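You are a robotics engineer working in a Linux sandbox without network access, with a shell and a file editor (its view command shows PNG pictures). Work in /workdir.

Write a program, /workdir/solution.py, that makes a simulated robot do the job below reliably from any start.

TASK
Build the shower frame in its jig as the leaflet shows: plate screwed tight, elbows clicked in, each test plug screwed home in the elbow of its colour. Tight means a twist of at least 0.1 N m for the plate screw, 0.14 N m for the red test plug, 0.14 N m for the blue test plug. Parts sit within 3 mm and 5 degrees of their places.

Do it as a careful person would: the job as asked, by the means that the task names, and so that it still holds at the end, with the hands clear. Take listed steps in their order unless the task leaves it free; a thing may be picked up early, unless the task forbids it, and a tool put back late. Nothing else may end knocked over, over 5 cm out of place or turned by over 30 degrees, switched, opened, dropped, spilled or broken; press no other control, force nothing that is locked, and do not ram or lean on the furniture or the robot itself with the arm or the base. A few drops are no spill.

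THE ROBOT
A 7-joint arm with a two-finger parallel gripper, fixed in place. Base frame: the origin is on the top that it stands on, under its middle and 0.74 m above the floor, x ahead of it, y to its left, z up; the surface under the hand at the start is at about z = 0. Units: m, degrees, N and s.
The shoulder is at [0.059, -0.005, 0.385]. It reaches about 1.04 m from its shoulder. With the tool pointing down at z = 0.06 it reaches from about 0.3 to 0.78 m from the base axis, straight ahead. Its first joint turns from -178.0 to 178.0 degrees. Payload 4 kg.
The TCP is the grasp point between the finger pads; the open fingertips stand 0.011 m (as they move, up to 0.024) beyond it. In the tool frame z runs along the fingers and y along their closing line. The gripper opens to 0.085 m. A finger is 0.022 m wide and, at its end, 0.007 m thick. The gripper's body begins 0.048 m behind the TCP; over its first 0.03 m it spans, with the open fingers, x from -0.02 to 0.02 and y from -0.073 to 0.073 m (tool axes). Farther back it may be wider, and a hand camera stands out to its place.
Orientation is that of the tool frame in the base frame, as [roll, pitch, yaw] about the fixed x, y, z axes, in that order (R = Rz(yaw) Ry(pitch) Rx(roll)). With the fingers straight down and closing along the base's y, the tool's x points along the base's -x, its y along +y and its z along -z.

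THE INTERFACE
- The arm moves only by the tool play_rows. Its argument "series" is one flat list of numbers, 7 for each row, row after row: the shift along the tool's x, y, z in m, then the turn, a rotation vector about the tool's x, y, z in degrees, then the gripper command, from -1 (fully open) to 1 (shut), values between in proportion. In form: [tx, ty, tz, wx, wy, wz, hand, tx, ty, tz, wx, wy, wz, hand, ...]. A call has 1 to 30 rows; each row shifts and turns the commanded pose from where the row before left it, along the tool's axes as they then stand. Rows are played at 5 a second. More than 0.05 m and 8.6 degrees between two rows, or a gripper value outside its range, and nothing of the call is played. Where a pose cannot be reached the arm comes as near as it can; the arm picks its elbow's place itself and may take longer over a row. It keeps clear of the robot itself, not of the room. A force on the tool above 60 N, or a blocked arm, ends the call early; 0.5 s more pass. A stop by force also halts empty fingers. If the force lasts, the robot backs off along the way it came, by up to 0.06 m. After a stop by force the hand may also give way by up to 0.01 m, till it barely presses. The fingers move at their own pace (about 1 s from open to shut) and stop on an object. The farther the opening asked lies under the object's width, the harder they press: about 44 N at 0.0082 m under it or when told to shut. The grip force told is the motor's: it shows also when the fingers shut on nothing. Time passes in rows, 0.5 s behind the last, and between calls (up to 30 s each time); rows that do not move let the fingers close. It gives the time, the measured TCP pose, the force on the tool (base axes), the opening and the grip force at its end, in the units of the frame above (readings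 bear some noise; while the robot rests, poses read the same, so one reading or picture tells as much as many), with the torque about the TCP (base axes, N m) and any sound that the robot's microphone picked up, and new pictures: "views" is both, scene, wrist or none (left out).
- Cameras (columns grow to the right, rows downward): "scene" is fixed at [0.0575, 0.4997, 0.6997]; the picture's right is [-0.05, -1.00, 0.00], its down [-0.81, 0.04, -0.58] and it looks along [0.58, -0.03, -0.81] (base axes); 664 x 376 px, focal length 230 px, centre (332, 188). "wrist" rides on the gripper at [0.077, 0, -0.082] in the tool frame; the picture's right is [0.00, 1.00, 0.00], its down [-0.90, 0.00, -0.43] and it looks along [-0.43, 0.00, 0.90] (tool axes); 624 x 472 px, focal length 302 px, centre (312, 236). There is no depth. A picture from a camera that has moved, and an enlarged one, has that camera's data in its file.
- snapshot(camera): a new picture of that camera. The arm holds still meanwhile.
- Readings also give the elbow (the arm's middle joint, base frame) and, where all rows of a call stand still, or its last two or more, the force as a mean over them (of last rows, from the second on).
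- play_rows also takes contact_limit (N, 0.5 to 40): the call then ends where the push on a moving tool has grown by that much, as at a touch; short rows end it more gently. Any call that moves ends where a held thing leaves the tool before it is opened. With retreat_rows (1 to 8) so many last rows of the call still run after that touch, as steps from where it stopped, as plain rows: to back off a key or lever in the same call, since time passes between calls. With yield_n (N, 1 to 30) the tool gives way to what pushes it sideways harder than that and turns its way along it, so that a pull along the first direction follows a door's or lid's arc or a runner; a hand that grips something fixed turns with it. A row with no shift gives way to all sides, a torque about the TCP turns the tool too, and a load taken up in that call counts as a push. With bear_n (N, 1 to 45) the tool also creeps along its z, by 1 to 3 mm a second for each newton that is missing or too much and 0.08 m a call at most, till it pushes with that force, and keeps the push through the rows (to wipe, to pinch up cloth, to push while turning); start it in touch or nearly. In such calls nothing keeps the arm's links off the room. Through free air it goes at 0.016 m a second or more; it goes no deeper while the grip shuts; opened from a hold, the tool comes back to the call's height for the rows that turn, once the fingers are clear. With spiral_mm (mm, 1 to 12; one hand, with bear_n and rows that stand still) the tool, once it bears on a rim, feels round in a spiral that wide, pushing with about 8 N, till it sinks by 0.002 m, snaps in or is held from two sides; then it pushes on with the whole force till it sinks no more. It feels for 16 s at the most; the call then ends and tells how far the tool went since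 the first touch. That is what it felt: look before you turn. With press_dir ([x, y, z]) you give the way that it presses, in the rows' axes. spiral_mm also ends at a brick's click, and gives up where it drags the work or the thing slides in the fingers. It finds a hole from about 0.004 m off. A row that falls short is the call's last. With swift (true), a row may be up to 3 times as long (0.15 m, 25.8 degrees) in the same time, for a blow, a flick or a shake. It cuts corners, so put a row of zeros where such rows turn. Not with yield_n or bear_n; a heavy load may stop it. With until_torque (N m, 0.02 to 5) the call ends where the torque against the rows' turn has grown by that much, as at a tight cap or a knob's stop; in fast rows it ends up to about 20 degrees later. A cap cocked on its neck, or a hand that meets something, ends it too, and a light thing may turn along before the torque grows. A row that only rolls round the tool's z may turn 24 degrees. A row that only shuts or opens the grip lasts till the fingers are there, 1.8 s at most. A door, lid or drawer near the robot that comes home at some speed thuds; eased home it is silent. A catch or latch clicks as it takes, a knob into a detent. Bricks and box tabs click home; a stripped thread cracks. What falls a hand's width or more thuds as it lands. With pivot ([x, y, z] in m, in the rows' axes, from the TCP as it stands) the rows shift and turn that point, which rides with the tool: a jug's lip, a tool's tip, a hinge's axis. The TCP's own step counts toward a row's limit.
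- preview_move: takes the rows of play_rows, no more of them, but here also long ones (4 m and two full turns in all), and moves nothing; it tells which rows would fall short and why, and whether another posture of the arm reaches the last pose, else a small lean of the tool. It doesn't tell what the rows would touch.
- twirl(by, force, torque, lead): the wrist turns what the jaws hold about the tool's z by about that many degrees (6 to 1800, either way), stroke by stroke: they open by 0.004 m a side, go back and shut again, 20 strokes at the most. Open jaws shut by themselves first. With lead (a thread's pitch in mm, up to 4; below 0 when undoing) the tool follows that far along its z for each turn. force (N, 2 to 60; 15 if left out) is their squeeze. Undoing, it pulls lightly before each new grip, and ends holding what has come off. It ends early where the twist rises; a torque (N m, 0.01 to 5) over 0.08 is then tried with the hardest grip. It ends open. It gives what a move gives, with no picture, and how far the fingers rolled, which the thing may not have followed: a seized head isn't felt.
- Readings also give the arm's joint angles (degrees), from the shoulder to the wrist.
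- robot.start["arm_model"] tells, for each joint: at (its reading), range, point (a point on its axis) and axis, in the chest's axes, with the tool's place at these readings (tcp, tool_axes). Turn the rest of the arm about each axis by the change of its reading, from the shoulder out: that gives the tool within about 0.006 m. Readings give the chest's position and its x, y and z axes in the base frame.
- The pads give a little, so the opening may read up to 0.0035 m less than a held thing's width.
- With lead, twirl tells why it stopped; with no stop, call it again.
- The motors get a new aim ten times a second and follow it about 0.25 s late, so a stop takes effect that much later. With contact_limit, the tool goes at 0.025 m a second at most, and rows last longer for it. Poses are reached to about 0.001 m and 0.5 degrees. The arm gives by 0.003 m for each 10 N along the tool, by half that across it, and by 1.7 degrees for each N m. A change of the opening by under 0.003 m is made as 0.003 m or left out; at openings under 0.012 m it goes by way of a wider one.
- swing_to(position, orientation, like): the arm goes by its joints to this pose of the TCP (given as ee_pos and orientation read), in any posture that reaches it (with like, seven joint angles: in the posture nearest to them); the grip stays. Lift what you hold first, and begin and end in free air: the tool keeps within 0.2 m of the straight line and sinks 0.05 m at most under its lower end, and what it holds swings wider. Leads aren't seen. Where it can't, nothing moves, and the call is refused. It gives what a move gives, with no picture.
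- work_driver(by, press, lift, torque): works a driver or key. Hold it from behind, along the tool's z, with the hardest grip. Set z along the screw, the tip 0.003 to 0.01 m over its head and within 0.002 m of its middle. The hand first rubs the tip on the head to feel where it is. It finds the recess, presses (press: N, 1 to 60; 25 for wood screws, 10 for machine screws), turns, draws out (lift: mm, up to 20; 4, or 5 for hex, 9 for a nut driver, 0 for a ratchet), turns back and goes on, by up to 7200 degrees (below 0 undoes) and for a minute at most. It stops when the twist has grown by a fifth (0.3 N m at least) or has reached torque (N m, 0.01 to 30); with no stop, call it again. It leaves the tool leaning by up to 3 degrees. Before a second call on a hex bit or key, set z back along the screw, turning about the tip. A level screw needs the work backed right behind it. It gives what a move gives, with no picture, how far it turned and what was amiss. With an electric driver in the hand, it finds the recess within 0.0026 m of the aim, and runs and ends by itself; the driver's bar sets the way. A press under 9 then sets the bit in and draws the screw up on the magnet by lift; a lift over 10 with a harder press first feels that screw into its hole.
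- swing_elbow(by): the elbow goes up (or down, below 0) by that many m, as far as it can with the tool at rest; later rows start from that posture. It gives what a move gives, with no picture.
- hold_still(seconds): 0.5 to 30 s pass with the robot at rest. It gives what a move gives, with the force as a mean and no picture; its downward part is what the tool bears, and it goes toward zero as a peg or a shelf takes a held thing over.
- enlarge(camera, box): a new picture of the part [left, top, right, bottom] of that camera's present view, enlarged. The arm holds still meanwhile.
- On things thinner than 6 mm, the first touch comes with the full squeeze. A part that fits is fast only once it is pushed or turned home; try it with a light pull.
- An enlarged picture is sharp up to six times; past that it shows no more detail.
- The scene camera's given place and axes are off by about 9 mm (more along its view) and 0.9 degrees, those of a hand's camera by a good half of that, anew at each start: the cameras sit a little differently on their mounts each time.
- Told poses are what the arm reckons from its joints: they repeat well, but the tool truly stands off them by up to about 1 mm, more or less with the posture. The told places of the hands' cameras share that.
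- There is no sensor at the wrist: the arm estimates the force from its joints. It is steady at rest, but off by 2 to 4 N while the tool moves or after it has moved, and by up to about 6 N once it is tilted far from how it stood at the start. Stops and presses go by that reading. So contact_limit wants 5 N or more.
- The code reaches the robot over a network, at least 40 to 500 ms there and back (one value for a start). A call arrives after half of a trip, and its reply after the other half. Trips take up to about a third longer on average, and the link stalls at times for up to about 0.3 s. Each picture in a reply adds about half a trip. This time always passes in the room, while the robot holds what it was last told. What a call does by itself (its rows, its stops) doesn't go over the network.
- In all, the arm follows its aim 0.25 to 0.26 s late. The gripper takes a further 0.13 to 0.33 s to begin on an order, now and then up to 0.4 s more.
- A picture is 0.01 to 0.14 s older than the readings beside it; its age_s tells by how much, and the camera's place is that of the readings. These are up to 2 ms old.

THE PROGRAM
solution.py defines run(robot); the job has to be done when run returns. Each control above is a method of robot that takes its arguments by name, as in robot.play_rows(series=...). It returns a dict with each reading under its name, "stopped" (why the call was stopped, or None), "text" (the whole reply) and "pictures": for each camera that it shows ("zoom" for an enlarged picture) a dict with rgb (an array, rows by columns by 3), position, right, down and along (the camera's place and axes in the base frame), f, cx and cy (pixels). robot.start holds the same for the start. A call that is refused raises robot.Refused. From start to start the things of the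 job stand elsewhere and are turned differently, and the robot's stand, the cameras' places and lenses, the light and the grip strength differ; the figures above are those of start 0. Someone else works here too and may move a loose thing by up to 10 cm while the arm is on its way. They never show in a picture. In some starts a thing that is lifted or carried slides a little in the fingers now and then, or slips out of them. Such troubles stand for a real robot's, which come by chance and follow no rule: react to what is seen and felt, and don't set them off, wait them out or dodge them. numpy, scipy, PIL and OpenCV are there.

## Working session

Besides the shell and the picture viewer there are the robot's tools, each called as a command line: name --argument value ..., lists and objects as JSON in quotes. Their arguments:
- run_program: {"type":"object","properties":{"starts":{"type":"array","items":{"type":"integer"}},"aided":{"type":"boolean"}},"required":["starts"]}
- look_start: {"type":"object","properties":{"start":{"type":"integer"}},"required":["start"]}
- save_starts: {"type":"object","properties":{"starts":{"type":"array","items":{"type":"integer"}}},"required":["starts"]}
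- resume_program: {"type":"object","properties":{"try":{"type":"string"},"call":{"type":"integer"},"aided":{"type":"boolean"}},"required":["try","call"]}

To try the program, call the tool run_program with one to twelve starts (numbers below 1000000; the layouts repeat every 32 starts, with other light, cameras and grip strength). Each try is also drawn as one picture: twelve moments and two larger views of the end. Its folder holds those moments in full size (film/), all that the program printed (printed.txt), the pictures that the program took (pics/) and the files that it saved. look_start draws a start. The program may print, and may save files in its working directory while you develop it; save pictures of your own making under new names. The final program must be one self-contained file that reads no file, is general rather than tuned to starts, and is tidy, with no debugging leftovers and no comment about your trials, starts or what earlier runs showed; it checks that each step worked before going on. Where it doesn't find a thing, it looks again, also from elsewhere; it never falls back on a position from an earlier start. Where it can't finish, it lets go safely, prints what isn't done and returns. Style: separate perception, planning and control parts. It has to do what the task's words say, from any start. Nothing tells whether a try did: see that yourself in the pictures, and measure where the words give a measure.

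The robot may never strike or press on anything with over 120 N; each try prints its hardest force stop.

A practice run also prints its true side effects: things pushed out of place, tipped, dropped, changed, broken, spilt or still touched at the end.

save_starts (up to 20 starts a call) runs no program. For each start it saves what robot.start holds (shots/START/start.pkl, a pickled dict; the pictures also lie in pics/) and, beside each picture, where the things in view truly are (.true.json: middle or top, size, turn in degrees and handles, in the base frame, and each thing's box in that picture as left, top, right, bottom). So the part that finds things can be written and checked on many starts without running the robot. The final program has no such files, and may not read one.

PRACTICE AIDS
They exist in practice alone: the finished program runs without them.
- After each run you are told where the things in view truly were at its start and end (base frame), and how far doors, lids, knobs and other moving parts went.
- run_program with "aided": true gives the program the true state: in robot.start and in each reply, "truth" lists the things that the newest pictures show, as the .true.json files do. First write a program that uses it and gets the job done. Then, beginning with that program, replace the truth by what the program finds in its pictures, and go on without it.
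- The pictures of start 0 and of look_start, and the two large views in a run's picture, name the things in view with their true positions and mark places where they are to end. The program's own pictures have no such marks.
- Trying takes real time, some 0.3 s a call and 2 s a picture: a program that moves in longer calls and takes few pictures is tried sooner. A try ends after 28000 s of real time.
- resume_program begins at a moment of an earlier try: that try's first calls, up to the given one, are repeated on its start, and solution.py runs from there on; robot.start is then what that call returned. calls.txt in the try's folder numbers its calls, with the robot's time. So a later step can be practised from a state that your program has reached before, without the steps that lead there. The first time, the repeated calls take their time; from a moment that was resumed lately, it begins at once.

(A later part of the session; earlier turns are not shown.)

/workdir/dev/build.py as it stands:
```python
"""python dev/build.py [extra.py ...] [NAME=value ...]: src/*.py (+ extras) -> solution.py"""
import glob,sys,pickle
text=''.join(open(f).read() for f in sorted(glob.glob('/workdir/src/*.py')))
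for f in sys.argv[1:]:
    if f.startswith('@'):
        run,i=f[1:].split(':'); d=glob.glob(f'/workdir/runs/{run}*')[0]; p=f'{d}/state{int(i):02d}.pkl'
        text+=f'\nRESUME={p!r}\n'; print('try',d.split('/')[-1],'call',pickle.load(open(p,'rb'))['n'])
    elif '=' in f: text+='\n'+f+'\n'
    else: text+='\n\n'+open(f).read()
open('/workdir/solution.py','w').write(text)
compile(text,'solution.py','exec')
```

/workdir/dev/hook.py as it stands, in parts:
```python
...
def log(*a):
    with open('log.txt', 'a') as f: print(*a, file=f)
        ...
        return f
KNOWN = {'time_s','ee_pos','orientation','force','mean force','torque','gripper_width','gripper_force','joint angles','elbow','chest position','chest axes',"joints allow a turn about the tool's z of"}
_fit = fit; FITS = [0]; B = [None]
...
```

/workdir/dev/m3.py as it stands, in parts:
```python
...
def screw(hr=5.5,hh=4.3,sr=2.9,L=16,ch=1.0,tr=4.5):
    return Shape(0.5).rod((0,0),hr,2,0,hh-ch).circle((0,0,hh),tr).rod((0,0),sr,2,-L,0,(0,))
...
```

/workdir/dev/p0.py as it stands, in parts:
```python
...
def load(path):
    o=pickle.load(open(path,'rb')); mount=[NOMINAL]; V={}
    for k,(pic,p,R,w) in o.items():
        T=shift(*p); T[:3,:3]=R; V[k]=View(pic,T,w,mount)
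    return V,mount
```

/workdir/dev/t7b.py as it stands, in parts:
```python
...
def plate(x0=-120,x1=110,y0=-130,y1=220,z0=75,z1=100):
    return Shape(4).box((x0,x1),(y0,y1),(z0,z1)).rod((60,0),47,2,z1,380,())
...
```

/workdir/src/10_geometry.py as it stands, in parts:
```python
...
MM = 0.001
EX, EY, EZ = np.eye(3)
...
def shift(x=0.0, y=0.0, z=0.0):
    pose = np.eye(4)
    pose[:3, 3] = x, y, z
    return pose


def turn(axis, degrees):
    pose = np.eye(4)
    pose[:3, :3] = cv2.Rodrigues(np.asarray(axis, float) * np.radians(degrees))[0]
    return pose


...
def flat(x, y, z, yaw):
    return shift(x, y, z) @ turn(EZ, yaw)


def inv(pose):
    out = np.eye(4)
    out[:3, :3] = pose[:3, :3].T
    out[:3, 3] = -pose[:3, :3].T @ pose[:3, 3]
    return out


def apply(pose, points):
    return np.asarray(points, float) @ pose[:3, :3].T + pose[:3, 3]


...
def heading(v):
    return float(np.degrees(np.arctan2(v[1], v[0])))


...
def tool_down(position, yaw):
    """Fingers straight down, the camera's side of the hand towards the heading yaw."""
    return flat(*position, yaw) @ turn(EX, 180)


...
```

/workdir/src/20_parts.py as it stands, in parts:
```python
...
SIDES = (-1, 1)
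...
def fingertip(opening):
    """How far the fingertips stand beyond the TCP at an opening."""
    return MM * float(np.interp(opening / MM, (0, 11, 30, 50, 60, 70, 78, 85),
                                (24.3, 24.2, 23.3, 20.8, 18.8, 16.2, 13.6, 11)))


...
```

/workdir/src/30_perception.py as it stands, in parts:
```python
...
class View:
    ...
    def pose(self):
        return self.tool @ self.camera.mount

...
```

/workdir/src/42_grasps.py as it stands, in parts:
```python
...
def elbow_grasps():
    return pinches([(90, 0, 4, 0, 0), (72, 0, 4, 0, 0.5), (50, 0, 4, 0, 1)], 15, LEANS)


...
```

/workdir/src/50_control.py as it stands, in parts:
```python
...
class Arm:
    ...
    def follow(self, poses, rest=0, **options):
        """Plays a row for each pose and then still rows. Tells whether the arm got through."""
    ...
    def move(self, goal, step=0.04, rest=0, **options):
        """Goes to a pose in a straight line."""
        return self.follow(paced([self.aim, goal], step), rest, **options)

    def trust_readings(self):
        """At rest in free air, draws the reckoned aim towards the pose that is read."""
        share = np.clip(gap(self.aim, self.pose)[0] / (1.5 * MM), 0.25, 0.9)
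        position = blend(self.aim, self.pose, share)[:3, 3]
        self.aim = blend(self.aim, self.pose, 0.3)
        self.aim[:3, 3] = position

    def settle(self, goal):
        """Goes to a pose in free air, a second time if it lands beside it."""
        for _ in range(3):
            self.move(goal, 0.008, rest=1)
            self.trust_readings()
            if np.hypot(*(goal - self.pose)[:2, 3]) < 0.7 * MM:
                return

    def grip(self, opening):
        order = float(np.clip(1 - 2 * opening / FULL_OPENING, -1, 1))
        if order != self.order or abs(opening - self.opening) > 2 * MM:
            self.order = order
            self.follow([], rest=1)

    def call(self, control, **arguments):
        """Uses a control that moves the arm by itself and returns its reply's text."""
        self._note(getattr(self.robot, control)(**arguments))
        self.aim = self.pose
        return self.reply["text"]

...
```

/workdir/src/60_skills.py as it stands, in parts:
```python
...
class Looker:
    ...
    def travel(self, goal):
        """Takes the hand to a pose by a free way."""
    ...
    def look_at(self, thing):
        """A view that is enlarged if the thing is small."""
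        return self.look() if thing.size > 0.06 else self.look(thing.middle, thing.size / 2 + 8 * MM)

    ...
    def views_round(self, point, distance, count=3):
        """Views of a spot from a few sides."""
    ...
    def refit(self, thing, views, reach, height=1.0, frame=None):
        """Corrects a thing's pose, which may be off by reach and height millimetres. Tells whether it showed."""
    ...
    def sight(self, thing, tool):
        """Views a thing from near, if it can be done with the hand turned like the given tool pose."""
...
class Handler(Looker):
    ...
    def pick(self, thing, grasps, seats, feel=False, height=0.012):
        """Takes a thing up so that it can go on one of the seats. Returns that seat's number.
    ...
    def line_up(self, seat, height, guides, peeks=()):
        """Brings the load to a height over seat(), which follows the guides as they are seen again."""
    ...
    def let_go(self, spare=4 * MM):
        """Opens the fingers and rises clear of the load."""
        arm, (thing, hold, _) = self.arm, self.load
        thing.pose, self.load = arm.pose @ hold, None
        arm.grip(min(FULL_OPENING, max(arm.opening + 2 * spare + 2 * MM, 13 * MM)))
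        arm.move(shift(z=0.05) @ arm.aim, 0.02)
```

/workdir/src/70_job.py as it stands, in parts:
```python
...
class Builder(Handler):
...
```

View /tmp/a.png

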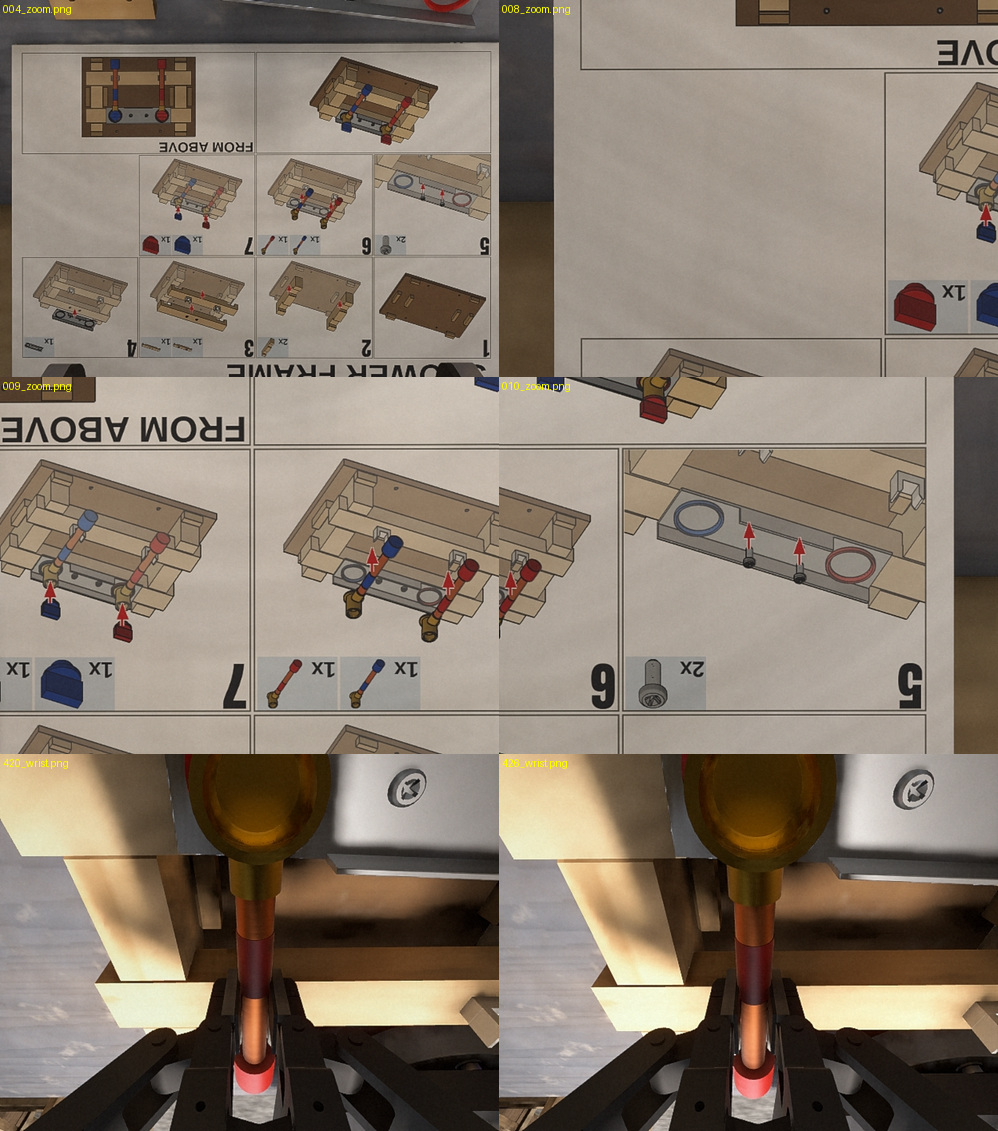

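```bash
cd /workdir && cat > dev/e10.py <<'E'
def steps(self):
    scene, arm = self.scene, self.arm
    elbow = scene.elbows['red']
    def pull():
        arm.grip(0.03)
        tool = elbow.pose @ tool_down((0.085, 0, 0.006 + fingertip(0.015)), 180)
        self.travel(shift(z=0.04) @ tool); arm.move(tool, 0.006); arm.grip(0)
        for k in range(3):
            arm.move(shift(z=0.0015) @ arm.aim, 0.0015, rest=3)
        arm.move(tool, 0.002, rest=1); arm.grip(0.03); arm.move(shift(z=0.05) @ arm.aim, 0.02)
    def press(x, z, yaw, w):
        arm.grip(w)
        tool = elbow.pose @ tool_down((x * MM, 0, z * MM + fingertip(w)), yaw)
        self.travel(shift(z=0.02) @ tool)
        arm.move(shift(z=-0.004) @ tool, 0.002, contact_limit=6)
        for n in (20, 33, 45):
            arm.call('play_rows', series=[0, 0, 0, 0, 0, 0, arm.order] * 10, bear_n=n)
        log(arm.reply['text'])
        arm.move(shift(z=0.06) @ arm.aim, 0.01)
    def go():
        pull(); press(100, 21.5, 90, 0); press(0, 40, 180, 0.018); pull()
    return [('x', None)] * 14 + [('press', go)]
Builder.steps = steps
E
sed -i "s/KNOWN = {/KNOWN = {'stops so far',/" dev/hook.py; python dev/build.py dev/hook.py dev/e10.py @023_start0:14
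```

```text
try 023_start0 call 376
```

resume_program --try "023_start0" --call 376

```text
start 0: the program ran to its end; ended at 1135 s after 34 calls; force stops 1, the hardest at 60 N; side effects: none; picture: runs/024_start0/film.png
truly, at the start (base frame, m): housed stud middle [0.274, 0.603, 0.032], turned -19.0 degrees; housed stud middle [0.362, -0.053, 0.032], turned -180.0 degrees; drilled noggin middle [0.423, 0.498, 0.016], turned 1.0 degrees; clip noggin middle [0.234, 0.396, 0.029], turned 174.0 degrees; mixer plate middle [0.467, 0.235, 0.01], turned -97.0 degrees; plate screw middle [0.569, -0.085, 0.004], turned -20.0 degrees; red elbow tail middle [0.206, -0.218, 0.02], turned -88.0 degrees; red test plug middle [0.39, -0.211, 0.019], turned -92.0 degrees; plate screw middle [0.429, -0.133, 0.004], turned -22.0 degrees; blue elbow tail middle [0.214, -0.143, 0.02], turned -99.0 degrees; blue test plug middle [0.475, -0.167, 0.019], turned -16.0 degrees; leaflet middle [0.623, 0.16, 0.133], turned -90.0 degrees
truly, at the end (base frame, m): housed stud middle [0.295, 0.301, 0.047], turned 0.0 degrees; housed stud middle [0.295, 0.031, 0.047], turned 180.0 degrees; drilled noggin middle [0.355, 0.166, 0.062], turned 90.0 degrees; clip noggin middle [0.235, 0.165, 0.075], turned -90.0 degrees; mixer plate middle [0.355, 0.167, 0.087], turned -93.0 degrees; plate screw middle [0.355, 0.141, 0.075], turned -79.0 degrees; red elbow tail middle [0.204, -0.218, 0.02], turned -89.0 degrees; red test plug middle [0.39, -0.211, 0.019], turned -92.0 degrees; plate screw middle [0.355, 0.191, 0.075], turned 57.0 degrees; blue elbow tail middle [0.214, -0.143, 0.02], turned -99.0 degrees; blue test plug middle [0.475, -0.167, 0.019], turned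 -16.0 degrees; leaflet middle [0.623, 0.16, 0.133], turned -90.0 degrees
```

```bash
cd /workdir && cat runs/024*/log.txt | sed 's/ q\[.*ez0...//' | cut -c1-200 | head -24; sed -n '300,378p' runs/024*/calls.txt | awk 'NR%6==0' | tr '\n' ';'; echo; sed -n '300,378p' runs/023*/calls.txt | awk 'NR%6==0' | tr '\n' ';'
```

```text
=== 14 press (call 376, cpu 1)
  #377 play_rows 1  t1062.1 [228.5, -146.6, 207.0] [179.9, 13.5, 1.1] F[0.5, -0.4, -1.0] T[-0.01, 0.03, -0.08] w30.0
  #378 play_rows 15  t1065.8 [272.0, 241.0, 150.3] [-179.9, -0.2, 0.2] F[0.4, -1.6, -0.2] T[0.34, 0.0, -0.06] w30.0
  #379 play_rows 9  t1068.1 [271.4, 240.8, 110.4] [-179.9, -0.1, 0.3] F[0.2, -1.6, -0.9] T[0.42, 0.1, 0.14] w30.0
  #380 play_rows 1  t1069.5 [271.4, 240.8, 110.5] [-179.9, -0.1, 0.3] F[0.2, -1.6, -0.9] T[0.41, 0.1, 0.13] w0.0
  #381 play_rows 7  t1071.5 [271.4, 240.8, 111.3] [-179.9, -0.1, 0.3] F[0.3, -1.0, -0.6] T[0.31, 0.06, 0.06] w0.0
  #382 play_rows 7  t1073.4 [271.5, 241.1, 113.3] [-179.9, -0.1, 0.3] F[0.0, -0.9, -0.4] T[0.22, -0.05, -0.03] w0.0
  #383 play_rows 7  t1075.4 [271.6, 241.0, 114.2] [-179.9, -0.1, 0.3] F[0.4, -1.0, -0.7] T[0.22, 0.03, -0.03] w0.0
  #384 play_rows 6  t1077.2 [271.7, 240.9, 110.0] [-179.9, -0.1, 0.3] F[1.1, -1.5, -0.1] T[0.23, 0.16, 0.06] w0.0
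  #385 play_rows 1  t1078.5 [271.7, 240.8, 110.0] [-179.9, -0.1, 0.3] F[1.1, -1.5, -0.1] T[0.25, 0.16, 0.06] w30.0
  #386 play_rows 5  t1080.1 [271.8, 241.1, 160.5] [-179.9, -0.2, 0.3] F[1.3, -0.3, -0.8] T[0.07, 0.1, -0.14] w30.0
  #387 play_rows 1  t1081.5 [271.8, 241.1, 160.4] [-179.9, -0.1, 0.3] F[1.3, -0.4, -0.8] T[0.07, 0.11, -0.13] w0.0
  #388 play_rows 16  t1085.4 [257.4, 241.6, 146.5] [-179.7, 0.1, -89.8] F[0.9, -0.8, 0.2] T[0.14, -0.01, -0.04] w0.0
  #389 play_rows 15 {'contact_limit': 6} t1089.0 [256.1, 240.7, 120.9] [-179.7, 0.1, -89.8] F[0.5, 0.2, 0.4] T[-0.01, 0.02, 0.13] w0.0
  #390 play_rows 10 {'bear_n': 20} t1091.5 [256.0, 241.0, 101.6] [-179.7, 0.1, -89.8] F[-0.3, -2.2, 21.3] T[-0.07, 0.26, 0.18] w0.0
  #391 play_rows 10 {'bear_n': 33} t1094.1 [256.1, 241.0, 101.6] [-179.7, 0.1, -89.8] F[-1.4, -3.3, 32.0] T[-0.1, 0.28, 0.16] w0.0
  #392 play_rows 10 {'bear_n': 45} t1096.6 [256.1, 241.0, 101.5] [-179.7, 0.1, -89.8] F[-2.6, -4.6, 45.0] T[-0.13, 0.34, 0.15] w0.0
time_s: 1096.6
ee_pos: [0.2561, 0.241, 0.1015]
orientation: [-179.7, 0.1, -89.8]
force: [-2.6, -4.6, 45.0]
mean force: [-2.56, -4.65, 44.38]
torque: [-0.13, 0.34, 0.15]
gripper_width: 0.0
305 545.1 s enlarge;311 655.4 s enlarge;317 748.0 s twirl;323 754.6 s play_rows;329 785.4 s play_rows;335 870.4 s play_rows;341 984.0 s enlarge;347 1013.3 s play_rows;353 1021.5 s snapshot;359 1030.8 s play_rows;365 1044.2 s play_rows;371 1053.7 s play_rows;377 1062.1 s play_rows;
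305 545.1 s enlarge;311 655.4 s enlarge;317 748.0 s twirl;323 754.6 s play_rows;329 785.4 s play_rows;335 870.4 s play_rows;341 984.0 s enlarge;347 1013.3 s play_rows;353 1021.5 s snapshot;359 1036.1 s play_rows;365 1047.3 s play_rows;371 1056.8 s play_rows;
```

View /workdir/runs/024_start0/film.png

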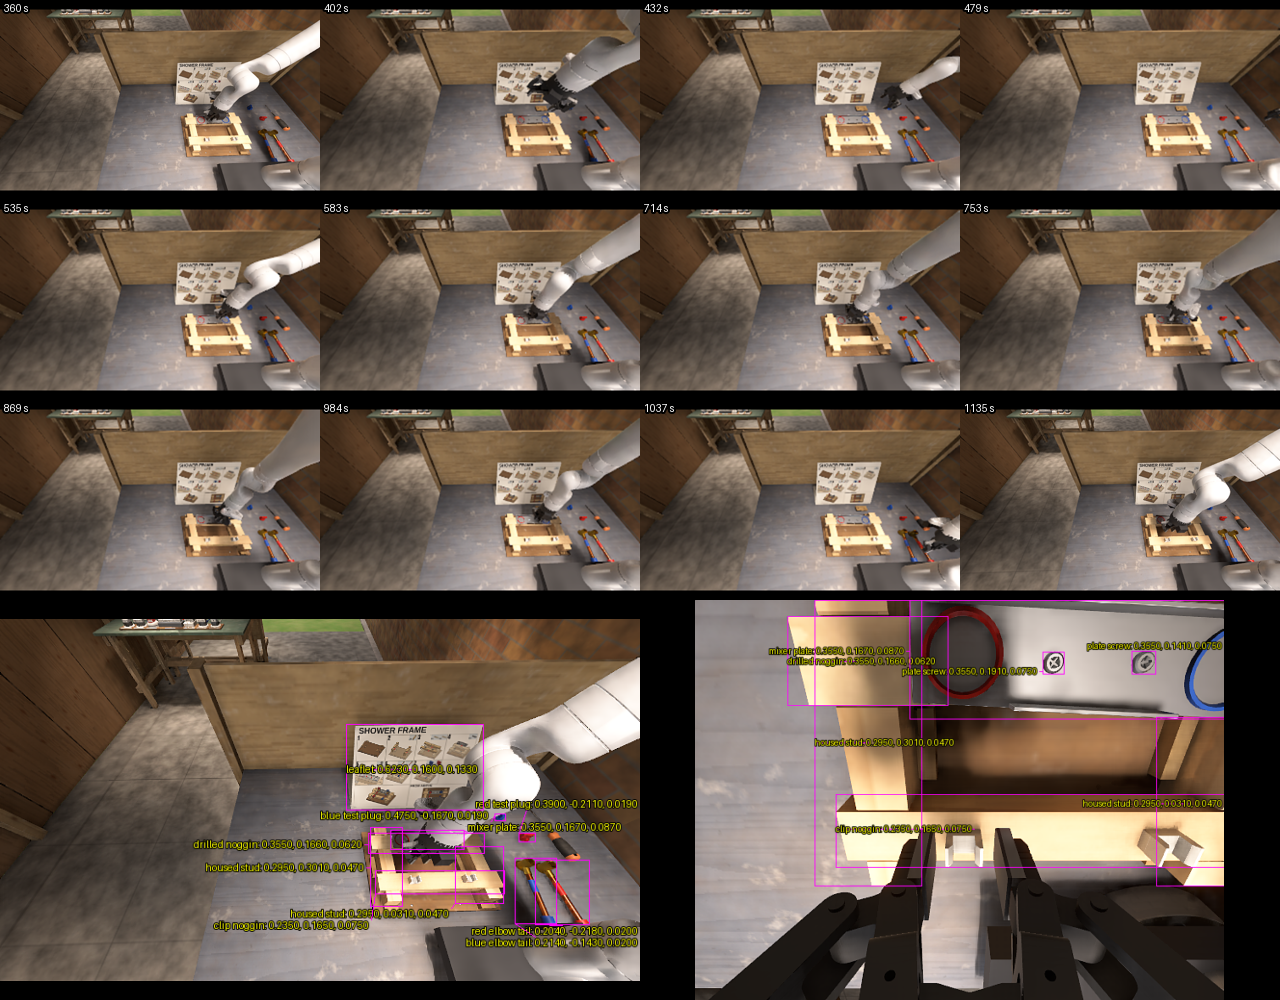

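```bash
cd /workdir && grep '#39[3-9]\|#40[0-3]' runs/024*/log.txt | sed 's/ q\[.*ez0...//' | cut -c1-200; grep -A16 '^time_s: 1096' runs/024*/log.txt | tail -8 | cut -c1-200
cat > dev/e10.py <<'E'
def steps(self):
    scene, arm = self.scene, self.arm
    def pull(elbow):
        arm.grip(0.03)
        tool = elbow.pose @ tool_down((0.085, 0, 0.006 + fingertip(0.015)), 180)
        self.travel(shift(z=0.04) @ tool); arm.move(tool, 0.006); arm.grip(0)
        for k in range(3):
            arm.move(shift(z=0.0015) @ arm.aim, 0.0015, rest=3)
        arm.move(tool, 0.002, rest=1); arm.grip(0.03); arm.move(shift(z=0.05) @ arm.aim, 0.02)
    def press(elbow, x, z, yaw, w):
        arm.grip(w)
        tool = elbow.pose @ tool_down((x * MM, 0, z * MM + fingertip(w)), yaw)
        self.travel(shift(z=0.02) @ tool)
        arm.move(shift(z=-0.004) @ tool, 0.002, contact_limit=6)
        for n in (15, 30, 45, 2):
            arm.call('play_rows', series=[0, 0, 0, 0, 0, 0, arm.order] * 10, bear_n=n)
        arm.move(shift(z=0.06) @ arm.aim, 0.01)
    def put(colour):
        elbow = scene.elbows[colour]
        def seats():
            ring = apply(scene.plate.pose, ((75 if colour == "blue" else -75) * MM, 0, 0))
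            clip = min(apply(scene.clip_noggin.pose, [(s * 75 * MM, 0, 0) for s in SIDES]), key=lambda point: np.linalg.norm(point - ring))
            return [flat(*ring[:2], scene.drilled_noggin.pose[2, 3] + 35 * MM, heading(clip - ring))]
        views = self.views_round(scene.plate.middle, 0.22, 2)
        self.refit(scene.plate, views, 5, 0.3); self.refit(scene.drilled_noggin, views, 3, 0.3); self.refit(scene.clip_noggin, views, 3, 0.3)
        self.pick(elbow, elbow_grasps(), seats())
        self.line_up(lambda: seats()[0], 0.03, [])
        arm.settle(shift(z=0.012) @ seats()[0] @ inv(self.load.hold))
        arm.move(shift(z=-4 * MM) @ seats()[0] @ inv(self.load.hold), 0.0015, contact_limit=8)
        log("left", (arm.pose @ self.load.hold - seats()[0])[:3, 3] * 1e3)
        self.let_go()
        self.refit(elbow, [self.sight(elbow, arm.aim)], 3, 3)
        return elbow
    def red():
        arm.aim = arm.pose; scene.elbows['red'].pose = flat(0.285, -0.216, 0, -179)
        elbow = put('red'); pull(elbow); press(elbow, 100, 21.5, 90, 0); press(elbow, 0, 40, 180, 0.018); press(elbow, 60, 21.5, 90, 0); pull(elbow)
    def blue():
        elbow = put('blue'); press(elbow, 60, 21.5, 90, 0); pull(elbow)
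    return [('x', None)] * 14 + [('red', red), ('blue', blue)]
Builder.steps = steps
E
python dev/build.py dev/hook.py dev/e10.py @023_start0:14
```

```text
  #393 play_rows 9  t1099.0 [256.9, 240.9, 145.3] [179.9, 0.2, -89.8] F[-0.2, -1.2, -0.5] T[0.22, -0.14, -0.05] w0.0
  #394 play_rows 1  t1100.3 [256.8, 240.7, 145.0] [179.9, 0.2, -89.8] F[-0.4, -1.1, -0.3] T[0.2, -0.19, -0.04] w18.1
  #395 play_rows 16  t1104.1 [357.4, 241.0, 162.3] [-180.0, 0.3, 0.1] F[0.3, -1.4, -0.1] T[0.3, 0.19, -0.03] w18.1
  #396 play_rows 14 {'contact_limit': 6} t1107.4 [356.0, 242.0, 139.2] [-180.0, 0.3, 0.1] F[1.0, -0.5, 0.6] T[0.13, 0.16, 0.18] w18.1
  #397 play_rows 10 {'bear_n': 20} t1110.0 [355.7, 242.3, 107.6] [-179.8, 0.4, 0.2] F[-1.3, -2.8, 20.7] T[0.3, 0.33, 0.24] w18.4
  #398 play_rows 10 {'bear_n': 33} t1112.6 [357.9, 242.1, 104.3] [-179.9, -0.2, 0.1] F[-1.4, -4.9, 33.2] T[0.2, 0.24, 0.12] w16.3
  #399 play_rows 10 {'bear_n': 45} t1115.2 [358.0, 242.3, 104.1] [-180.0, -0.3, 0.1] F[-3.0, -6.3, 45.0] T[0.1, 0.3, 0.09] w16.7
  #400 play_rows 9  t1116.7 [356.3, 241.9, 123.9] [179.8, 0.0, 0.1] F[0.9, -1.6, 0.3] T[0.22, 0.17, -0.1] w18.1 stopped in row 6: the held thing left the tool; the commanded pose is now the measured o
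  #401 play_rows 1  t1117.7 [356.4, 241.8, 123.8] [179.8, 0.1, 0.1] F[0.8, -1.5, 0.1] T[0.18, 0.15, -0.09] w30.0
  #402 play_rows 14  t1121.2 [270.2, 240.9, 149.1] [179.8, 0.4, 0.2] F[0.3, -1.2, 1.3] T[0.09, 0.06, 0.12] w30.0
  #403 play_rows 9  t1123.5 [271.0, 240.5, 110.2] [179.8, 0.4, 0.2] F[-0.1, -1.7, 0.9] T[0.24, 0.0, 0.15] w30.0
elbow: [0.2349, 0.185, 0.7199]
joints allow a turn about the tool's z of: [110.0, -360.0]
chest position: [-0.0001, -0.0001, 0.3848]
chest axes: [[1.0, 0.0, 0.0004], [0.0, 1.0, 0.0004], [-0.0004, -0.0004, 1.0]]
stops so far: 1, the hardest at 60 N
  #393 play_rows 9  t1099.0 [256.9, 240.9, 145.3] [179.9, 0.2, -89.8] F[-0.2, -1.2, -0.5] T[0.22, -0.14, -0.05] w0.0 q[45, 30, -7, 131, 10, 20, -151] ez0.75
  #394 play_rows 1  t1100.3 [256.8, 240.7, 145.0] [179.9, 0.2, -89.8] F[-0.4, -1.1, -0.3] T[0.2, -0.19, -0.04] w18.1 q[45, 30, -7, 131, 10, 19, -151] ez0.75
  #395 play_rows 16  t1104.1 [357.4, 241.0, 162.3] [-180.0, 0.3, 0.1] F[0.3, -1.4, -0.1] T[0.3, 0.19, -0.03] w18.1 q[14, 38, -35, 116, 35, 37, -72] ez0.72
try 023_start0 call 376
```

resume_program --try "023_start0" --call 376

```text
start 0: the program ran to its end; ended at 1268 s after 102 calls; force stops 0; side effects: none; picture: runs/025_start0/film.png
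truly, at the start (base frame, m): housed stud middle [0.274, 0.603, 0.032], turned -19.0 degrees; housed stud middle [0.362, -0.053, 0.032], turned -180.0 degrees; drilled noggin middle [0.423, 0.498, 0.016], turned 1.0 degrees; clip noggin middle [0.234, 0.396, 0.029], turned 174.0 degrees; mixer plate middle [0.467, 0.235, 0.01], turned -97.0 degrees; plate screw middle [0.569, -0.085, 0.004], turned -20.0 degrees; red elbow tail middle [0.206, -0.218, 0.02], turned -88.0 degrees; red test plug middle [0.39, -0.211, 0.019], turned -92.0 degrees; plate screw middle [0.429, -0.133, 0.004], turned -22.0 degrees; blue elbow tail middle [0.214, -0.143, 0.02], turned -99.0 degrees; blue test plug middle [0.475, -0.167, 0.019], turned -16.0 degrees; leaflet middle [0.623, 0.16, 0.133], turned -90.0 degrees
truly, at the end (base frame, m): housed stud middle [0.296, 0.301, 0.047], turned 0.0 degrees; housed stud middle [0.296, 0.031, 0.047], turned 180.0 degrees; drilled noggin middle [0.356, 0.166, 0.062], turned 90.0 degrees; clip noggin middle [0.236, 0.165, 0.075], turned -90.0 degrees; mixer plate middle [0.356, 0.167, 0.087], turned -93.0 degrees; plate screw middle [0.356, 0.141, 0.075], turned -80.0 degrees; red elbow tail middle [0.279, 0.241, 0.101], turned -89.0 degrees; red test plug middle [0.39, -0.211, 0.019], turned -92.0 degrees; blue elbow tail middle [0.272, 0.091, 0.101], turned -89.0 degrees; leaflet middle [0.623, 0.16, 0.133], turned -90.0 degrees
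<run_path>.Trouble: found no free way for the hand
```

```bash
cd /workdir && dev/L 025 14 | grep -v '^  File\|^    \|weigh_up' | cut -c1-230 | sed -n '4,200p' | awk '!/^  #/ || /cl|bear|w1[0-9]|w0|click/' | cut -c1-220; grep -A12 Traceback runs/025*/log.txt | grep File
```

```text
 fit1 refit mixer plate s0.72 n1771 (355.2 166.9 75.9 y-92.95 t0.2) d[-1.13  0.13  0.86][-0.    0.01 -1.95]
 fit2 refit drilled noggin s0.83 n360 (355.7 166.1 46.0 y89.75 t0.2) d[-0.18  0.67 -0.15][-0.   -0.   -0.29]
 fit3 refit clip noggin s0.75 n1189 (234.6 165.4 45.1 y90.36 t0.7) d[-0.24  1.46  0.5 ][-0.01  0.    0.49]
 fit4 refit red elbow s0.78 n407 (284.4 -215.6 -0.8 y-178.74 t0.0) d[ 0.58 -0.39 -0.84][0.   0.   0.26]
 fit5 refit red elbow s0.73 n323 (284.2 -215.8 -0.6 y-178.73 t0.0) d[0.18 0.22 0.24][0.   0.   0.01]
  #388 p 12 {cl9} t1081.0 [197.1,-217.9,28.8] [180.0,12.0,1.6] F[0.8,-1.2,0.4] w35.2
  #389 p 1  t1082.5 [197.2,-217.9,28.9] [180.0,12.0,1.5] F[1.1,-1.2,0.3] w14.8
  #390 p 5  t1084.1 [197.6,-217.8,41.0] [180.0,12.0,1.6] F[0.5,-1.3,-3.0] w14.8
  #392 p 30  t1091.7 [270.5,240.7,156.8] [-179.3,12.4,1.3] F[1.6,-0.7,-1.2] w14.8
  #393 p 4  t1093.0 [270.7,240.5,140.4] [-179.3,12.4,1.2] F[-0.1,-0.5,-1.5] w14.8
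  #395 p 6  t1094.9 [271.5,240.8,121.9] [179.6,12.0,0.5] F[1.5,-1.0,-1.1] w14.8
  #396 p 13 {cl8} t1098.1 [271.9,241.3,110.5] [179.7,11.8,0.5] F[0.1,-1.4,0.2] w14.8 stopped in row 13: contact
left [0.5  0.44 1.19]
 fit10 refit red elbow s0.85 n409 (359.3 241.7 80.7 y-179.50 t0.4) d[ 0.27  0.54 -1.52][ 0.    0.   -0.08]
  #405 p 1  t1112.4 [274.3,240.4,110.4] [-179.9,-0.3,0.7] F[1.1,-1.0,0.0] w14.8
  #406 p 7  t1114.4 [274.3,240.4,110.9] [-179.9,-0.3,0.7] F[1.0,-1.6,-1.9] w14.8
  #407 p 7  t1116.3 [274.1,240.3,112.7] [-179.9,-0.3,0.7] F[1.0,-1.1,-2.1] w14.8
  #408 p 7  t1118.3 [274.1,240.4,114.0] [-179.9,-0.3,0.7] F[0.4,-0.8,-1.2] w14.8
  #409 p 6  t1120.1 [274.3,240.5,110.3] [-179.9,-0.3,0.7] F[2.2,-1.5,1.0] w14.8
  #412 p 1  t1124.4 [274.4,240.9,160.2] [-179.9,-0.3,0.7] F[-0.1,-1.3,1.0] w0.0
  #413 p 16  t1128.2 [259.4,241.0,145.9] [-179.4,0.1,-89.1] F[0.3,-0.7,0.2] w0.0
  #414 p 14 {cl6} t1131.5 [259.4,241.1,126.5] [-179.4,0.0,-89.6] F[0.8,-1.7,0.4] w0.0 stopped in row 14: contact
  #415 p 10 {'bear_n': 15} t1134.1 [259.5,240.9,126.3] [-179.3,0.2,-89.6] F[-1.3,-2.0,16.1] w0.0
  #416 p 10 {'bear_n': 30} t1136.6 [259.7,241.0,126.2] [-179.3,0.2,-89.6] F[-2.5,-3.5,29.4] w0.0
  #417 p 10 {'bear_n': 45} t1139.2 [259.7,241.1,126.0] [-179.0,0.3,-89.6] F[-2.3,-5.6,44.8] w0.0
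  #418 p 10 {'bear_n': 2} t1141.8 [258.5,240.6,126.5] [-179.5,0.0,-89.6] F[1.2,-1.5,0.3] w0.0
  #419 p 9  t1144.1 [259.1,240.4,185.9] [-179.4,0.0,-89.6] F[0.6,-0.9,0.7] w0.0
  #420 p 1  t1145.5 [259.1,240.5,185.9] [-179.5,0.0,-89.6] F[0.6,-0.9,0.7] w18.1
  #421 p 16  t1149.3 [359.6,241.8,164.0] [179.9,0.0,0.5] F[1.2,-0.5,0.2] w18.1
  #422 p 14 {cl6} t1152.4 [359.2,242.2,146.5] [179.9,-0.1,0.5] F[-0.1,-1.3,2.1] w18.1 stopped in row 13: contact
  #423 p 10 {'bear_n': 15} t1155.0 [359.7,242.4,146.1] [-179.9,-0.3,0.6] F[-1.5,-1.6,15.1] w18.1
  #424 p 10 {'bear_n': 30} t1157.6 [359.6,242.8,145.0] [179.9,-0.3,0.5] F[-4.0,-3.4,29.7] w18.4 heard: snap
  #425 p 10 {'bear_n': 45} t1160.8 [359.9,242.2,144.5] [179.8,-0.3,0.5] F[-4.1,-7.9,45.4] w18.4
  #426 p 10 {'bear_n': 2} t1162.3 [359.5,242.5,145.3] [-179.8,0.0,0.4] F[0.5,-1.4,0.1] w16.7 stopped in row 5: the held thing left the tool; the commanded pose is now the measured one
  #427 p 9  t1164.6 [360.0,242.3,205.0] [-179.7,0.0,0.4] F[1.9,-1.9,-0.4] w16.7
  #428 p 1  t1166.0 [360.0,242.3,204.9] [-179.7,0.0,0.4] F[1.9,-1.9,-0.3] w0.0
  #429 p 16  t1169.8 [300.0,241.7,146.1] [-179.6,0.1,-89.4] F[0.6,-1.1,0.7] w0.0
  #430 p 14 {cl6} t1173.1 [298.3,240.7,126.3] [-179.7,0.1,-89.3] F[0.7,-0.9,1.9] w0.0 stopped in row 14: contact
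  #431 p 10 {'bear_n': 15} t1175.7 [298.3,240.8,126.1] [-179.7,0.1,-89.3] F[-3.1,-2.6,16.4] w0.0
  #432 p 10 {'bear_n': 30} t1178.3 [298.4,240.8,126.0] [-179.7,0.2,-89.3] F[-4.6,-4.4,29.1] w0.0
  #433 p 10 {'bear_n': 45} t1180.8 [298.4,240.8,125.9] [-179.6,0.2,-89.3] F[-6.5,-6.6,44.3] w0.0
  #434 p 10 {'bear_n': 2} t1183.4 [299.2,240.9,126.3] [-179.5,0.1,-89.4] F[2.3,-1.4,3.2] w0.0
  #435 p 9  t1185.7 [298.8,241.0,185.8] [-179.6,0.1,-89.4] F[0.7,-1.6,-0.7] w0.0
  #439 p 1  t1194.6 [273.8,241.0,110.5] [-179.8,-0.2,0.3] F[1.0,-0.7,-0.3] w14.8
  #440 p 7  t1196.6 [273.7,240.9,110.6] [-179.8,-0.1,0.4] F[1.2,-1.4,-3.2] w14.8
  #441 p 7  t1198.5 [273.8,241.0,111.0] [-179.8,0.1,0.4] F[1.9,-2.3,-5.8] w14.8
  #442 p 7  t1200.5 [273.7,240.6,113.0] [-179.8,0.1,0.4] F[1.5,-2.4,-5.9] w14.8
  #443 p 6  t1202.3 [273.9,241.2,110.4] [-180.0,-0.5,0.4] F[0.0,-0.7,-1.6] w14.8
=== 15 blue (call 445,cpu 3)
 fit11 refit mixer plate s0.73 n1667 (355.9 167.1 76.3 y-92.92 t0.2) d[-0.25  0.7   0.36][ 0.   -0.    0.02]
 fit12 refit drilled noggin s0.81 n302 (356.3 166.0 46.1 y89.74 t0.2) d[-0.07 -0.67  0.05][-0.   -0.   -0.01]
 fit13 refit clip noggin s0.72 n590 (235.3 165.2 44.9 y90.32 t0.7) d[-0.17 -0.62 -0.22][ 0.   -0.   -0.04]
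 fit14 refit blue elbow s0.78 n434 (293.5 -155.0 -0.7 y171.11 t0.0) d[ 0.67 -0.15  0.28][0.   0.   0.03]
 fit15 refit blue elbow s0.72 n298 (293.6 -155.1 -0.3 y170.98 t0.0) d[-0.1   0.12  0.41][ 0.    0.   -0.12]
  #457 p 12 {cl9} t1224.5 [211.1,-141.7,28.2] [-179.9,23.9,-8.8] F[0.6,-2.8,0.1] w34.8
  #458 p 1  t1225.9 [211.0,-141.7,28.8] [-179.9,23.9,-8.9] F[0.5,-3.2,-0.3] w14.8
  #459 p 5  t1227.4 [211.1,-142.1,40.6] [-179.9,23.9,-8.8] F[0.0,-0.8,-2.4] w14.8
  #461 p 19  t1232.1 [268.4,90.1,139.8] [-180.0,24.0,1.3] F[0.7,-1.2,-1.6] w14.8
  #463 p 6  t1234.0 [267.8,91.1,121.4] [-180.0,24.0,1.3] F[1.2,-1.3,-1.8] w14.8
  #464 p 13 {cl8} t1237.1 [268.3,90.6,110.0] [-180.0,23.6,1.2] F[0.4,-1.1,-0.2] w14.8 stopped in row 12: contact
left [ 0.44 -0.05  0.67]
 fit20 refit blue elbow s0.83 n431 (352.3 92.2 81.8 y-179.07 t0.5) d[ 0.19 -0.04  0.03][ 0.   -0.   -0.13]
  #470 p 1  t1246.3 [346.2,90.4,227.6] [-180.0,24.1,1.2] F[0.9,-0.8,-1.1] w0.0
  #471 p 19  t1250.7 [292.0,91.5,147.0] [-179.4,-0.1,-89.0] F[0.9,-1.2,0.3] w0.0
  #472 p 14 {cl6} t1253.9 [291.9,91.4,127.2] [-179.4,-0.1,-89.0] F[1.5,-0.6,1.2] w0.0 stopped in row 13: contact
  #473 p 10 {'bear_n': 15} t1256.4 [292.0,91.5,126.9] [-179.3,-0.1,-89.0] F[0.2,-1.2,15.8] w0.0
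  #474 p 10 {'bear_n': 30} t1259.0 [292.1,91.6,126.7] [-179.3,-0.1,-89.2] F[-0.9,-1.9,30.7] w0.0
  #475 p 10 {'bear_n': 45} t1261.6 [292.3,91.5,126.3] [-179.2,-0.1,-89.2] F[-2.3,-2.5,45.3] w0.0
  #476 p 10 {'bear_n': 2} t1264.1 [292.6,91.7,126.8] [-179.5,-0.1,-89.2] F[1.1,-0.8,3.4] w0.0
  #477 p 9  t1266.5 [291.8,91.4,186.1] [-179.5,-0.1,-89.2] F[0.9,-0.3,-0.6] w0.0
Traceback (most recent call last):
<run_path>.Trouble: found no free way for the hand


  File "solution.py", line 1744, in run
  File "solution.py", line 1790, in blue
  File "solution.py", line 1758, in pull
  File "solution.py", line 1253, in travel
  File "solution.py", line 1014, in route
```

```bash
cd /workdir
cat > dev/e11.py <<'E'
def steps(self):
    scene, arm = self.scene, self.arm
    def roll(deg, rate=22, rest=0, **o):
        n = int(np.ceil(abs(deg) / rate)); a = arm.aim
        return arm.follow([a @ turn(EZ, deg * (k + 1) / n) for k in range(n)], rest, **o)
    def tighten(screw):
        arm.grip(15 * MM)
        out = heading(screw.pose[:3, 3] - self.reach.shoulder)
        self.travel(tool_down(screw.pose[:3, 3] + (0, 0, 0.04), out + 110))
        self.refit(screw, [self.look_at(screw)], 0.5, 3)
        arm.settle(tool_down(screw.pose[:3, 3] + (0, 0, 0.022), out + 110))
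        arm.move(shift(z=-8 * MM) @ arm.aim, 0.0012, contact_limit=6)
        z0 = arm.pose[2, 3]; top = z0 - fingertip(15 * MM)
        left = screw.pose[2, 3] - top; log('top', top * 1e3, 'left', left * 1e3)
        tight = 0
        for k in range(22):
            stroke = 220 if left > 1.8 * MM else 90
            g = max(left - 2 * MM, 0.55 * MM + stroke / 360 * 1.25 * MM)
            arm.move(tool_down((*screw.pose[:2, 3], z0 + g), heading(arm.aim[:3, 0])), 0.002, rest=1); arm.trust_readings()
            arm.grip(0)
            roll(stroke, 22 if stroke > 100 else 10, rest=2); t1 = arm.reply['torque'][2]; w = arm.opening
            arm.grip(15 * MM); t2 = arm.reply['torque'][2]
            roll(-stroke, rest=1)
            self.refit(screw, [self.look_at(screw)], 0.3, 2)
            left -= stroke / 360 * 1.25 * MM
            log(f'## {k} stroke {stroke} g{g*1e3:.2f} w{w*1e3:.1f} T {t1:.2f} {t2:.2f} left {left*1e3:.2f} seen {(screw.pose[2,3]-top)*1e3:.2f}')
            tight += abs(t1 - t2) > 0.1
            if tight >= 3 and left < 0: break
        arm.move(shift(z=0.04) @ arm.aim, 0.01)
        self.refit(scene.plate, self.views_round(scene.plate.middle, 0.22, 1), 5, 0.3)
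    def look():
        self.refit(scene.plate, self.views_round(scene.plate.middle, 0.22, 1), 5, 0.3)
    return [('x', None)] * 11 + [('t1', lambda: (arm.grip(0.085), look(), tighten(scene.screws[0]))), ('t2', lambda: tighten(scene.screws[1]))]
Builder.steps = steps
E
python dev/build.py dev/hook.py dev/e11.py @023_start0:11
```

```text
try 023_start0 call 302
```

resume_program --try "023_start0" --call 302

```text
start 0: the program ran to its end; ended at 1006 s after 282 calls; force stops 0; side effects: none; picture: runs/026_start0/film.png
truly, at the start (base frame, m): housed stud middle [0.274, 0.603, 0.032], turned -19.0 degrees; housed stud middle [0.362, -0.053, 0.032], turned -180.0 degrees; drilled noggin middle [0.423, 0.498, 0.016], turned 1.0 degrees; clip noggin middle [0.234, 0.396, 0.029], turned 174.0 degrees; mixer plate middle [0.467, 0.235, 0.01], turned -97.0 degrees; plate screw middle [0.569, -0.085, 0.004], turned -20.0 degrees; red elbow tail middle [0.206, -0.218, 0.02], turned -88.0 degrees; red test plug middle [0.39, -0.211, 0.019], turned -92.0 degrees; plate screw middle [0.429, -0.133, 0.004], turned -22.0 degrees; blue elbow tail middle [0.214, -0.143, 0.02], turned -99.0 degrees; blue test plug middle [0.475, -0.167, 0.019], turned -16.0 degrees; leaflet middle [0.623, 0.16, 0.133], turned -90.0 degrees
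truly, at the end (base frame, m): housed stud middle [0.295, 0.301, 0.047], turned 0.0 degrees; housed stud middle [0.295, 0.031, 0.047], turned 180.0 degrees; drilled noggin middle [0.355, 0.165, 0.062], turned 90.0 degrees; clip noggin middle [0.235, 0.166, 0.075], turned -90.0 degrees; mixer plate middle [0.355, 0.165, 0.087], turned -90.0 degrees; plate screw middle [0.355, 0.14, 0.075], turned -86.0 degrees; red elbow tail middle [0.206, -0.218, 0.02], turned -88.0 degrees; red test plug middle [0.39, -0.211, 0.019], turned -92.0 degrees; plate screw middle [0.355, 0.19, 0.075], turned 49.0 degrees; blue elbow tail middle [0.214, -0.143, 0.02], turned -99.0 degrees; blue test plug middle [0.475, -0.167, 0.019], turned -16.0 degrees; leaflet middle [0.623, 0.16, 0.133], turned -90.0 degrees
```

```bash
cd /workdir && grep '^##\|^top\|mixer\|heard\|stopped' runs/026*/log.txt | sed 's/ q\[.*ez0...//; s/the force on the tool changed.*got/contact/' | cut -c1-150; sed -n '/^## 7 /,/^## 9 /p' runs/026*/log.txt | head -14 | cut -c1-190
```

```text
 fit1 refit mixer plate s0.67 n874 (354.3 166.1 76.0 y-88.46 t0.2) d[ 0.29 -2.18  0.74][ 0.   -0.    1.68]
  #310 play_rows 9 {'contact_limit': 6} t557.3 [356.6, 191.1, 105.3] [-179.9, 0.1, 142.8] F[1.0, -0.7, 0.4] T[0.16, 0.14, 0.04] w14.8 stopped in row 7
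top 81.28947368421052 left 5.010866480072179
## 0 stroke 220 g3.01 w10.8 T 0.07 0.03 left 4.25 seen 5.73
## 1 stroke 220 g2.25 w10.8 T 0.06 0.05 left 3.48 seen 4.79
## 2 stroke 220 g1.48 w10.4 T 0.09 0.03 left 2.72 seen 3.56
## 3 stroke 220 g1.31 w10.8 T 0.05 0.07 left 1.96 seen 2.97
## 4 stroke 220 g1.31 w10.8 T 0.00 -0.02 left 1.19 seen 2.18
## 5 stroke 90 g0.86 w10.8 T 0.16 0.16 left 0.88 seen 2.33
## 6 stroke 90 g0.86 w10.8 T 0.14 0.10 left 0.57 seen 2.23
## 7 stroke 90 g0.86 w10.8 T 0.20 0.21 left 0.25 seen 1.94
## 8 stroke 90 g0.86 w10.4 T -0.08 -0.09 left -0.06 seen 1.36
## 9 stroke 90 g0.86 w10.4 T -0.02 -0.02 left -0.37 seen 1.70
## 10 stroke 90 g0.86 w10.4 T -0.03 -0.01 left -0.68 seen 1.57
## 11 stroke 90 g0.86 w10.4 T 0.00 -0.02 left -1.00 seen 1.32
## 12 stroke 90 g0.86 w10.4 T 0.06 0.04 left -1.31 seen 0.83
## 13 stroke 90 g0.86 w10.4 T 0.20 0.18 left -1.62 seen 0.42
## 14 stroke 90 g0.86 w10.4 T 0.08 0.08 left -1.93 seen 0.34
## 15 stroke 90 g0.86 w10.4 T 0.09 0.11 left -2.25 seen 0.05
## 16 stroke 90 g0.86 w10.4 T 0.04 0.00 left -2.56 seen -0.15
## 17 stroke 90 g0.86 w10.4 T 0.22 0.18 left -2.87 seen -0.14
## 18 stroke 90 g0.86 w10.4 T 0.07 0.05 left -3.18 seen -0.34
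## 19 stroke 90 g0.86 w10.4 T 0.00 0.01 left -3.50 seen -0.31
## 20 stroke 90 g0.86 w10.4 T 0.16 0.14 left -3.81 seen -0.31
## 21 stroke 90 g0.86 w10.4 T 0.00 0.01 left -4.12 seen -0.53
 fit25 refit mixer plate s0.80 n757 (355.5 166.0 75.9 y-89.53 t0.2) d[ 0.11  1.2  -0.08][-0.    0.   -1.07]
  #449 play_rows 9 {'contact_limit': 6} t785.0 [355.7, 140.5, 105.2] [-179.7, 0.0, 135.5] F[1.2, -1.8, 1.0] T[0.24, 0.2, 0.15] w14.4 stopped in row 7:
top 81.18947368421054 left 5.27220136674178
## 0 stroke 220 g3.27 w10.8 T -0.02 0.05 left 4.51 seen 4.98
## 1 stroke 220 g2.51 w10.8 T 0.03 0.01 left 3.74 seen 4.33
## 2 stroke 220 g1.74 w10.4 T 0.08 0.03 left 2.98 seen 3.76
## 3 stroke 220 g1.31 w10.8 T 0.19 0.18 left 2.22 seen 3.66
## 4 stroke 220 g1.31 w10.8 T 0.03 0.05 left 1.45 seen 3.06
## 5 stroke 90 g0.86 w10.8 T 0.07 0.07 left 1.14 seen 2.69
## 6 stroke 90 g0.86 w10.8 T 0.19 0.19 left 0.83 seen 2.51
## 7 stroke 90 g0.86 w10.8 T 0.12 0.10 left 0.52 seen 2.37
## 8 stroke 90 g0.86 w10.8 T 0.13 0.14 left 0.20 seen 2.04
## 9 stroke 90 g0.86 w10.8 T -0.01 0.01 left -0.11 seen 1.94
## 10 stroke 90 g0.86 w10.8 T 0.11 0.04 left -0.42 seen 1.64
## 11 stroke 90 g0.86 w10.8 T 0.03 0.09 left -0.73 seen 1.19
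## 12 stroke 90 g0.86 w10.8 T -0.01 -0.03 left -1.05 seen 1.04
## 13 stroke 90 g0.86 w10.8 T 0.11 0.09 left -1.36 seen 0.70
## 14 stroke 90 g0.86 w10.8 T 0.09 0.07 left -1.67 seen 0.50
## 15 stroke 90 g0.86 w10.8 T -0.05 -0.05 left -1.98 seen 0.18
## 16 stroke 90 g0.86 w10.4 T -0.12 -0.09 left -2.30 seen 0.08
## 17 stroke 90 g0.86 w10.8 T 0.09 0.12 left -2.61 seen -0.29
## 18 stroke 90 g0.86 w10.8 T -0.03 -0.05 left -2.92 seen -0.05
## 19 stroke 90 g0.86 w10.8 T 0.01 0.04 left -3.23 seen -0.52
## 20 stroke 90 g0.86 w10.8 T 0.35 0.32 left -3.55 seen -0.39
## 21 stroke 90 g0.86 w10.8 T 0.05 0.03 left -3.86 seen -0.27
 fit49 refit mixer plate s0.80 n742 (354.8 165.2 75.9 y-89.69 t0.2) d[ 0.82 -0.72 -0.01][-0.    0.   -0.15]
## 7 stroke 90 g0.86 w10.8 T 0.20 0.21 left 0.25 seen 1.94
  #359 play_rows 4  t647.5 [355.7, 191.2, 106.4] [179.9, -0.1, 142.5] F[1.3, -2.1, -0.2] T[0.52, 0.18, -0.02] w14.4 q[-10, 65, -69, 123, 78, 59, 37] ez0.57
  #360 play_rows 1  t648.7 [355.6, 191.1, 106.3] [179.9, -0.1, 142.5] F[0.6, -2.1, -0.3] T[0.44, 0.16, -0.02] w10.4 q[-10, 65, -69, 123, 78, 59, 37] ez0.57
  #361 play_rows 11  t651.5 [355.3, 191.1, 106.0] [180.0, -0.1, 52.7] F[0.8, -2.6, 0.1] T[0.25, 0.2, -0.08] w10.4 q[-6, 57, -59, 124, 73, 48, -49] ez0.62
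  #362 play_rows 1  t652.6 [355.3, 191.1, 106.0] [180.0, -0.1, 52.7] F[1.0, -2.4, 0.0] T[0.29, 0.16, -0.09] w15.2 q[-6, 57, -59, 124, 73, 48, -49] ez0.62
  #363 play_rows 6  t654.9 [355.4, 191.6, 106.2] [179.8, 0.0, 142.6] F[0.5, -1.1, -0.1] T[0.35, 0.06, 0.23] w15.2 q[-10, 66, -70, 124, 79, 61, 36] ez0.56
 fit11 refit first plate screw s0.82 n216 (355.4 191.2 82.6 y-90.14 t0.0) d[-0.28  0.04 -0.58][0. 0. 0.]
## 8 stroke 90 g0.86 w10.4 T -0.08 -0.09 left -0.06 seen 1.36
  #365 play_rows 4  t656.4 [355.6, 191.6, 106.2] [179.8, 0.0, 142.5] F[0.5, -1.2, 0.0] T[0.36, 0.07, 0.24] w15.2 q[-10, 66, -70, 124, 79, 61, 36] ez0.56
  #366 play_rows 1  t657.8 [355.4, 191.3, 106.3] [179.8, 0.0, 143.0] F[0.0, -1.9, 0.2] T[0.3, 0.08, 0.19] w10.4 q[-10, 66, -70, 124, 79, 61, 37] ez0.56
  #367 play_rows 11  t660.6 [355.4, 191.4, 106.0] [179.9, 0.0, 52.6] F[0.3, -1.1, -1.9] T[0.18, 0.08, -0.02] w10.4 q[-6, 58, -60, 123, 74, 50, -50] ez0.61
  #368 play_rows 1  t661.7 [355.4, 191.4, 105.9] [179.9, 0.0, 52.6] F[0.5, -1.8, -1.1] T[0.34, 0.12, -0.02] w15.2 q[-6, 58, -60, 123, 74, 50, -50] ez0.61
  #369 play_rows 6  t664.1 [355.4, 191.4, 106.1] [-180.0, 0.2, 142.9] F[1.0, -0.9, -0.7] T[0.16, 0.13, 0.06] w15.2 q[-10, 67, -71, 123, 79, 62, 36] ez0.56
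 fit12 refit first plate screw s0.76 n216 (355.3 191.0 83.0 y-90.14 t0.0) d[ 0.22 -0.09  0.34][0. 0. 0.]
```

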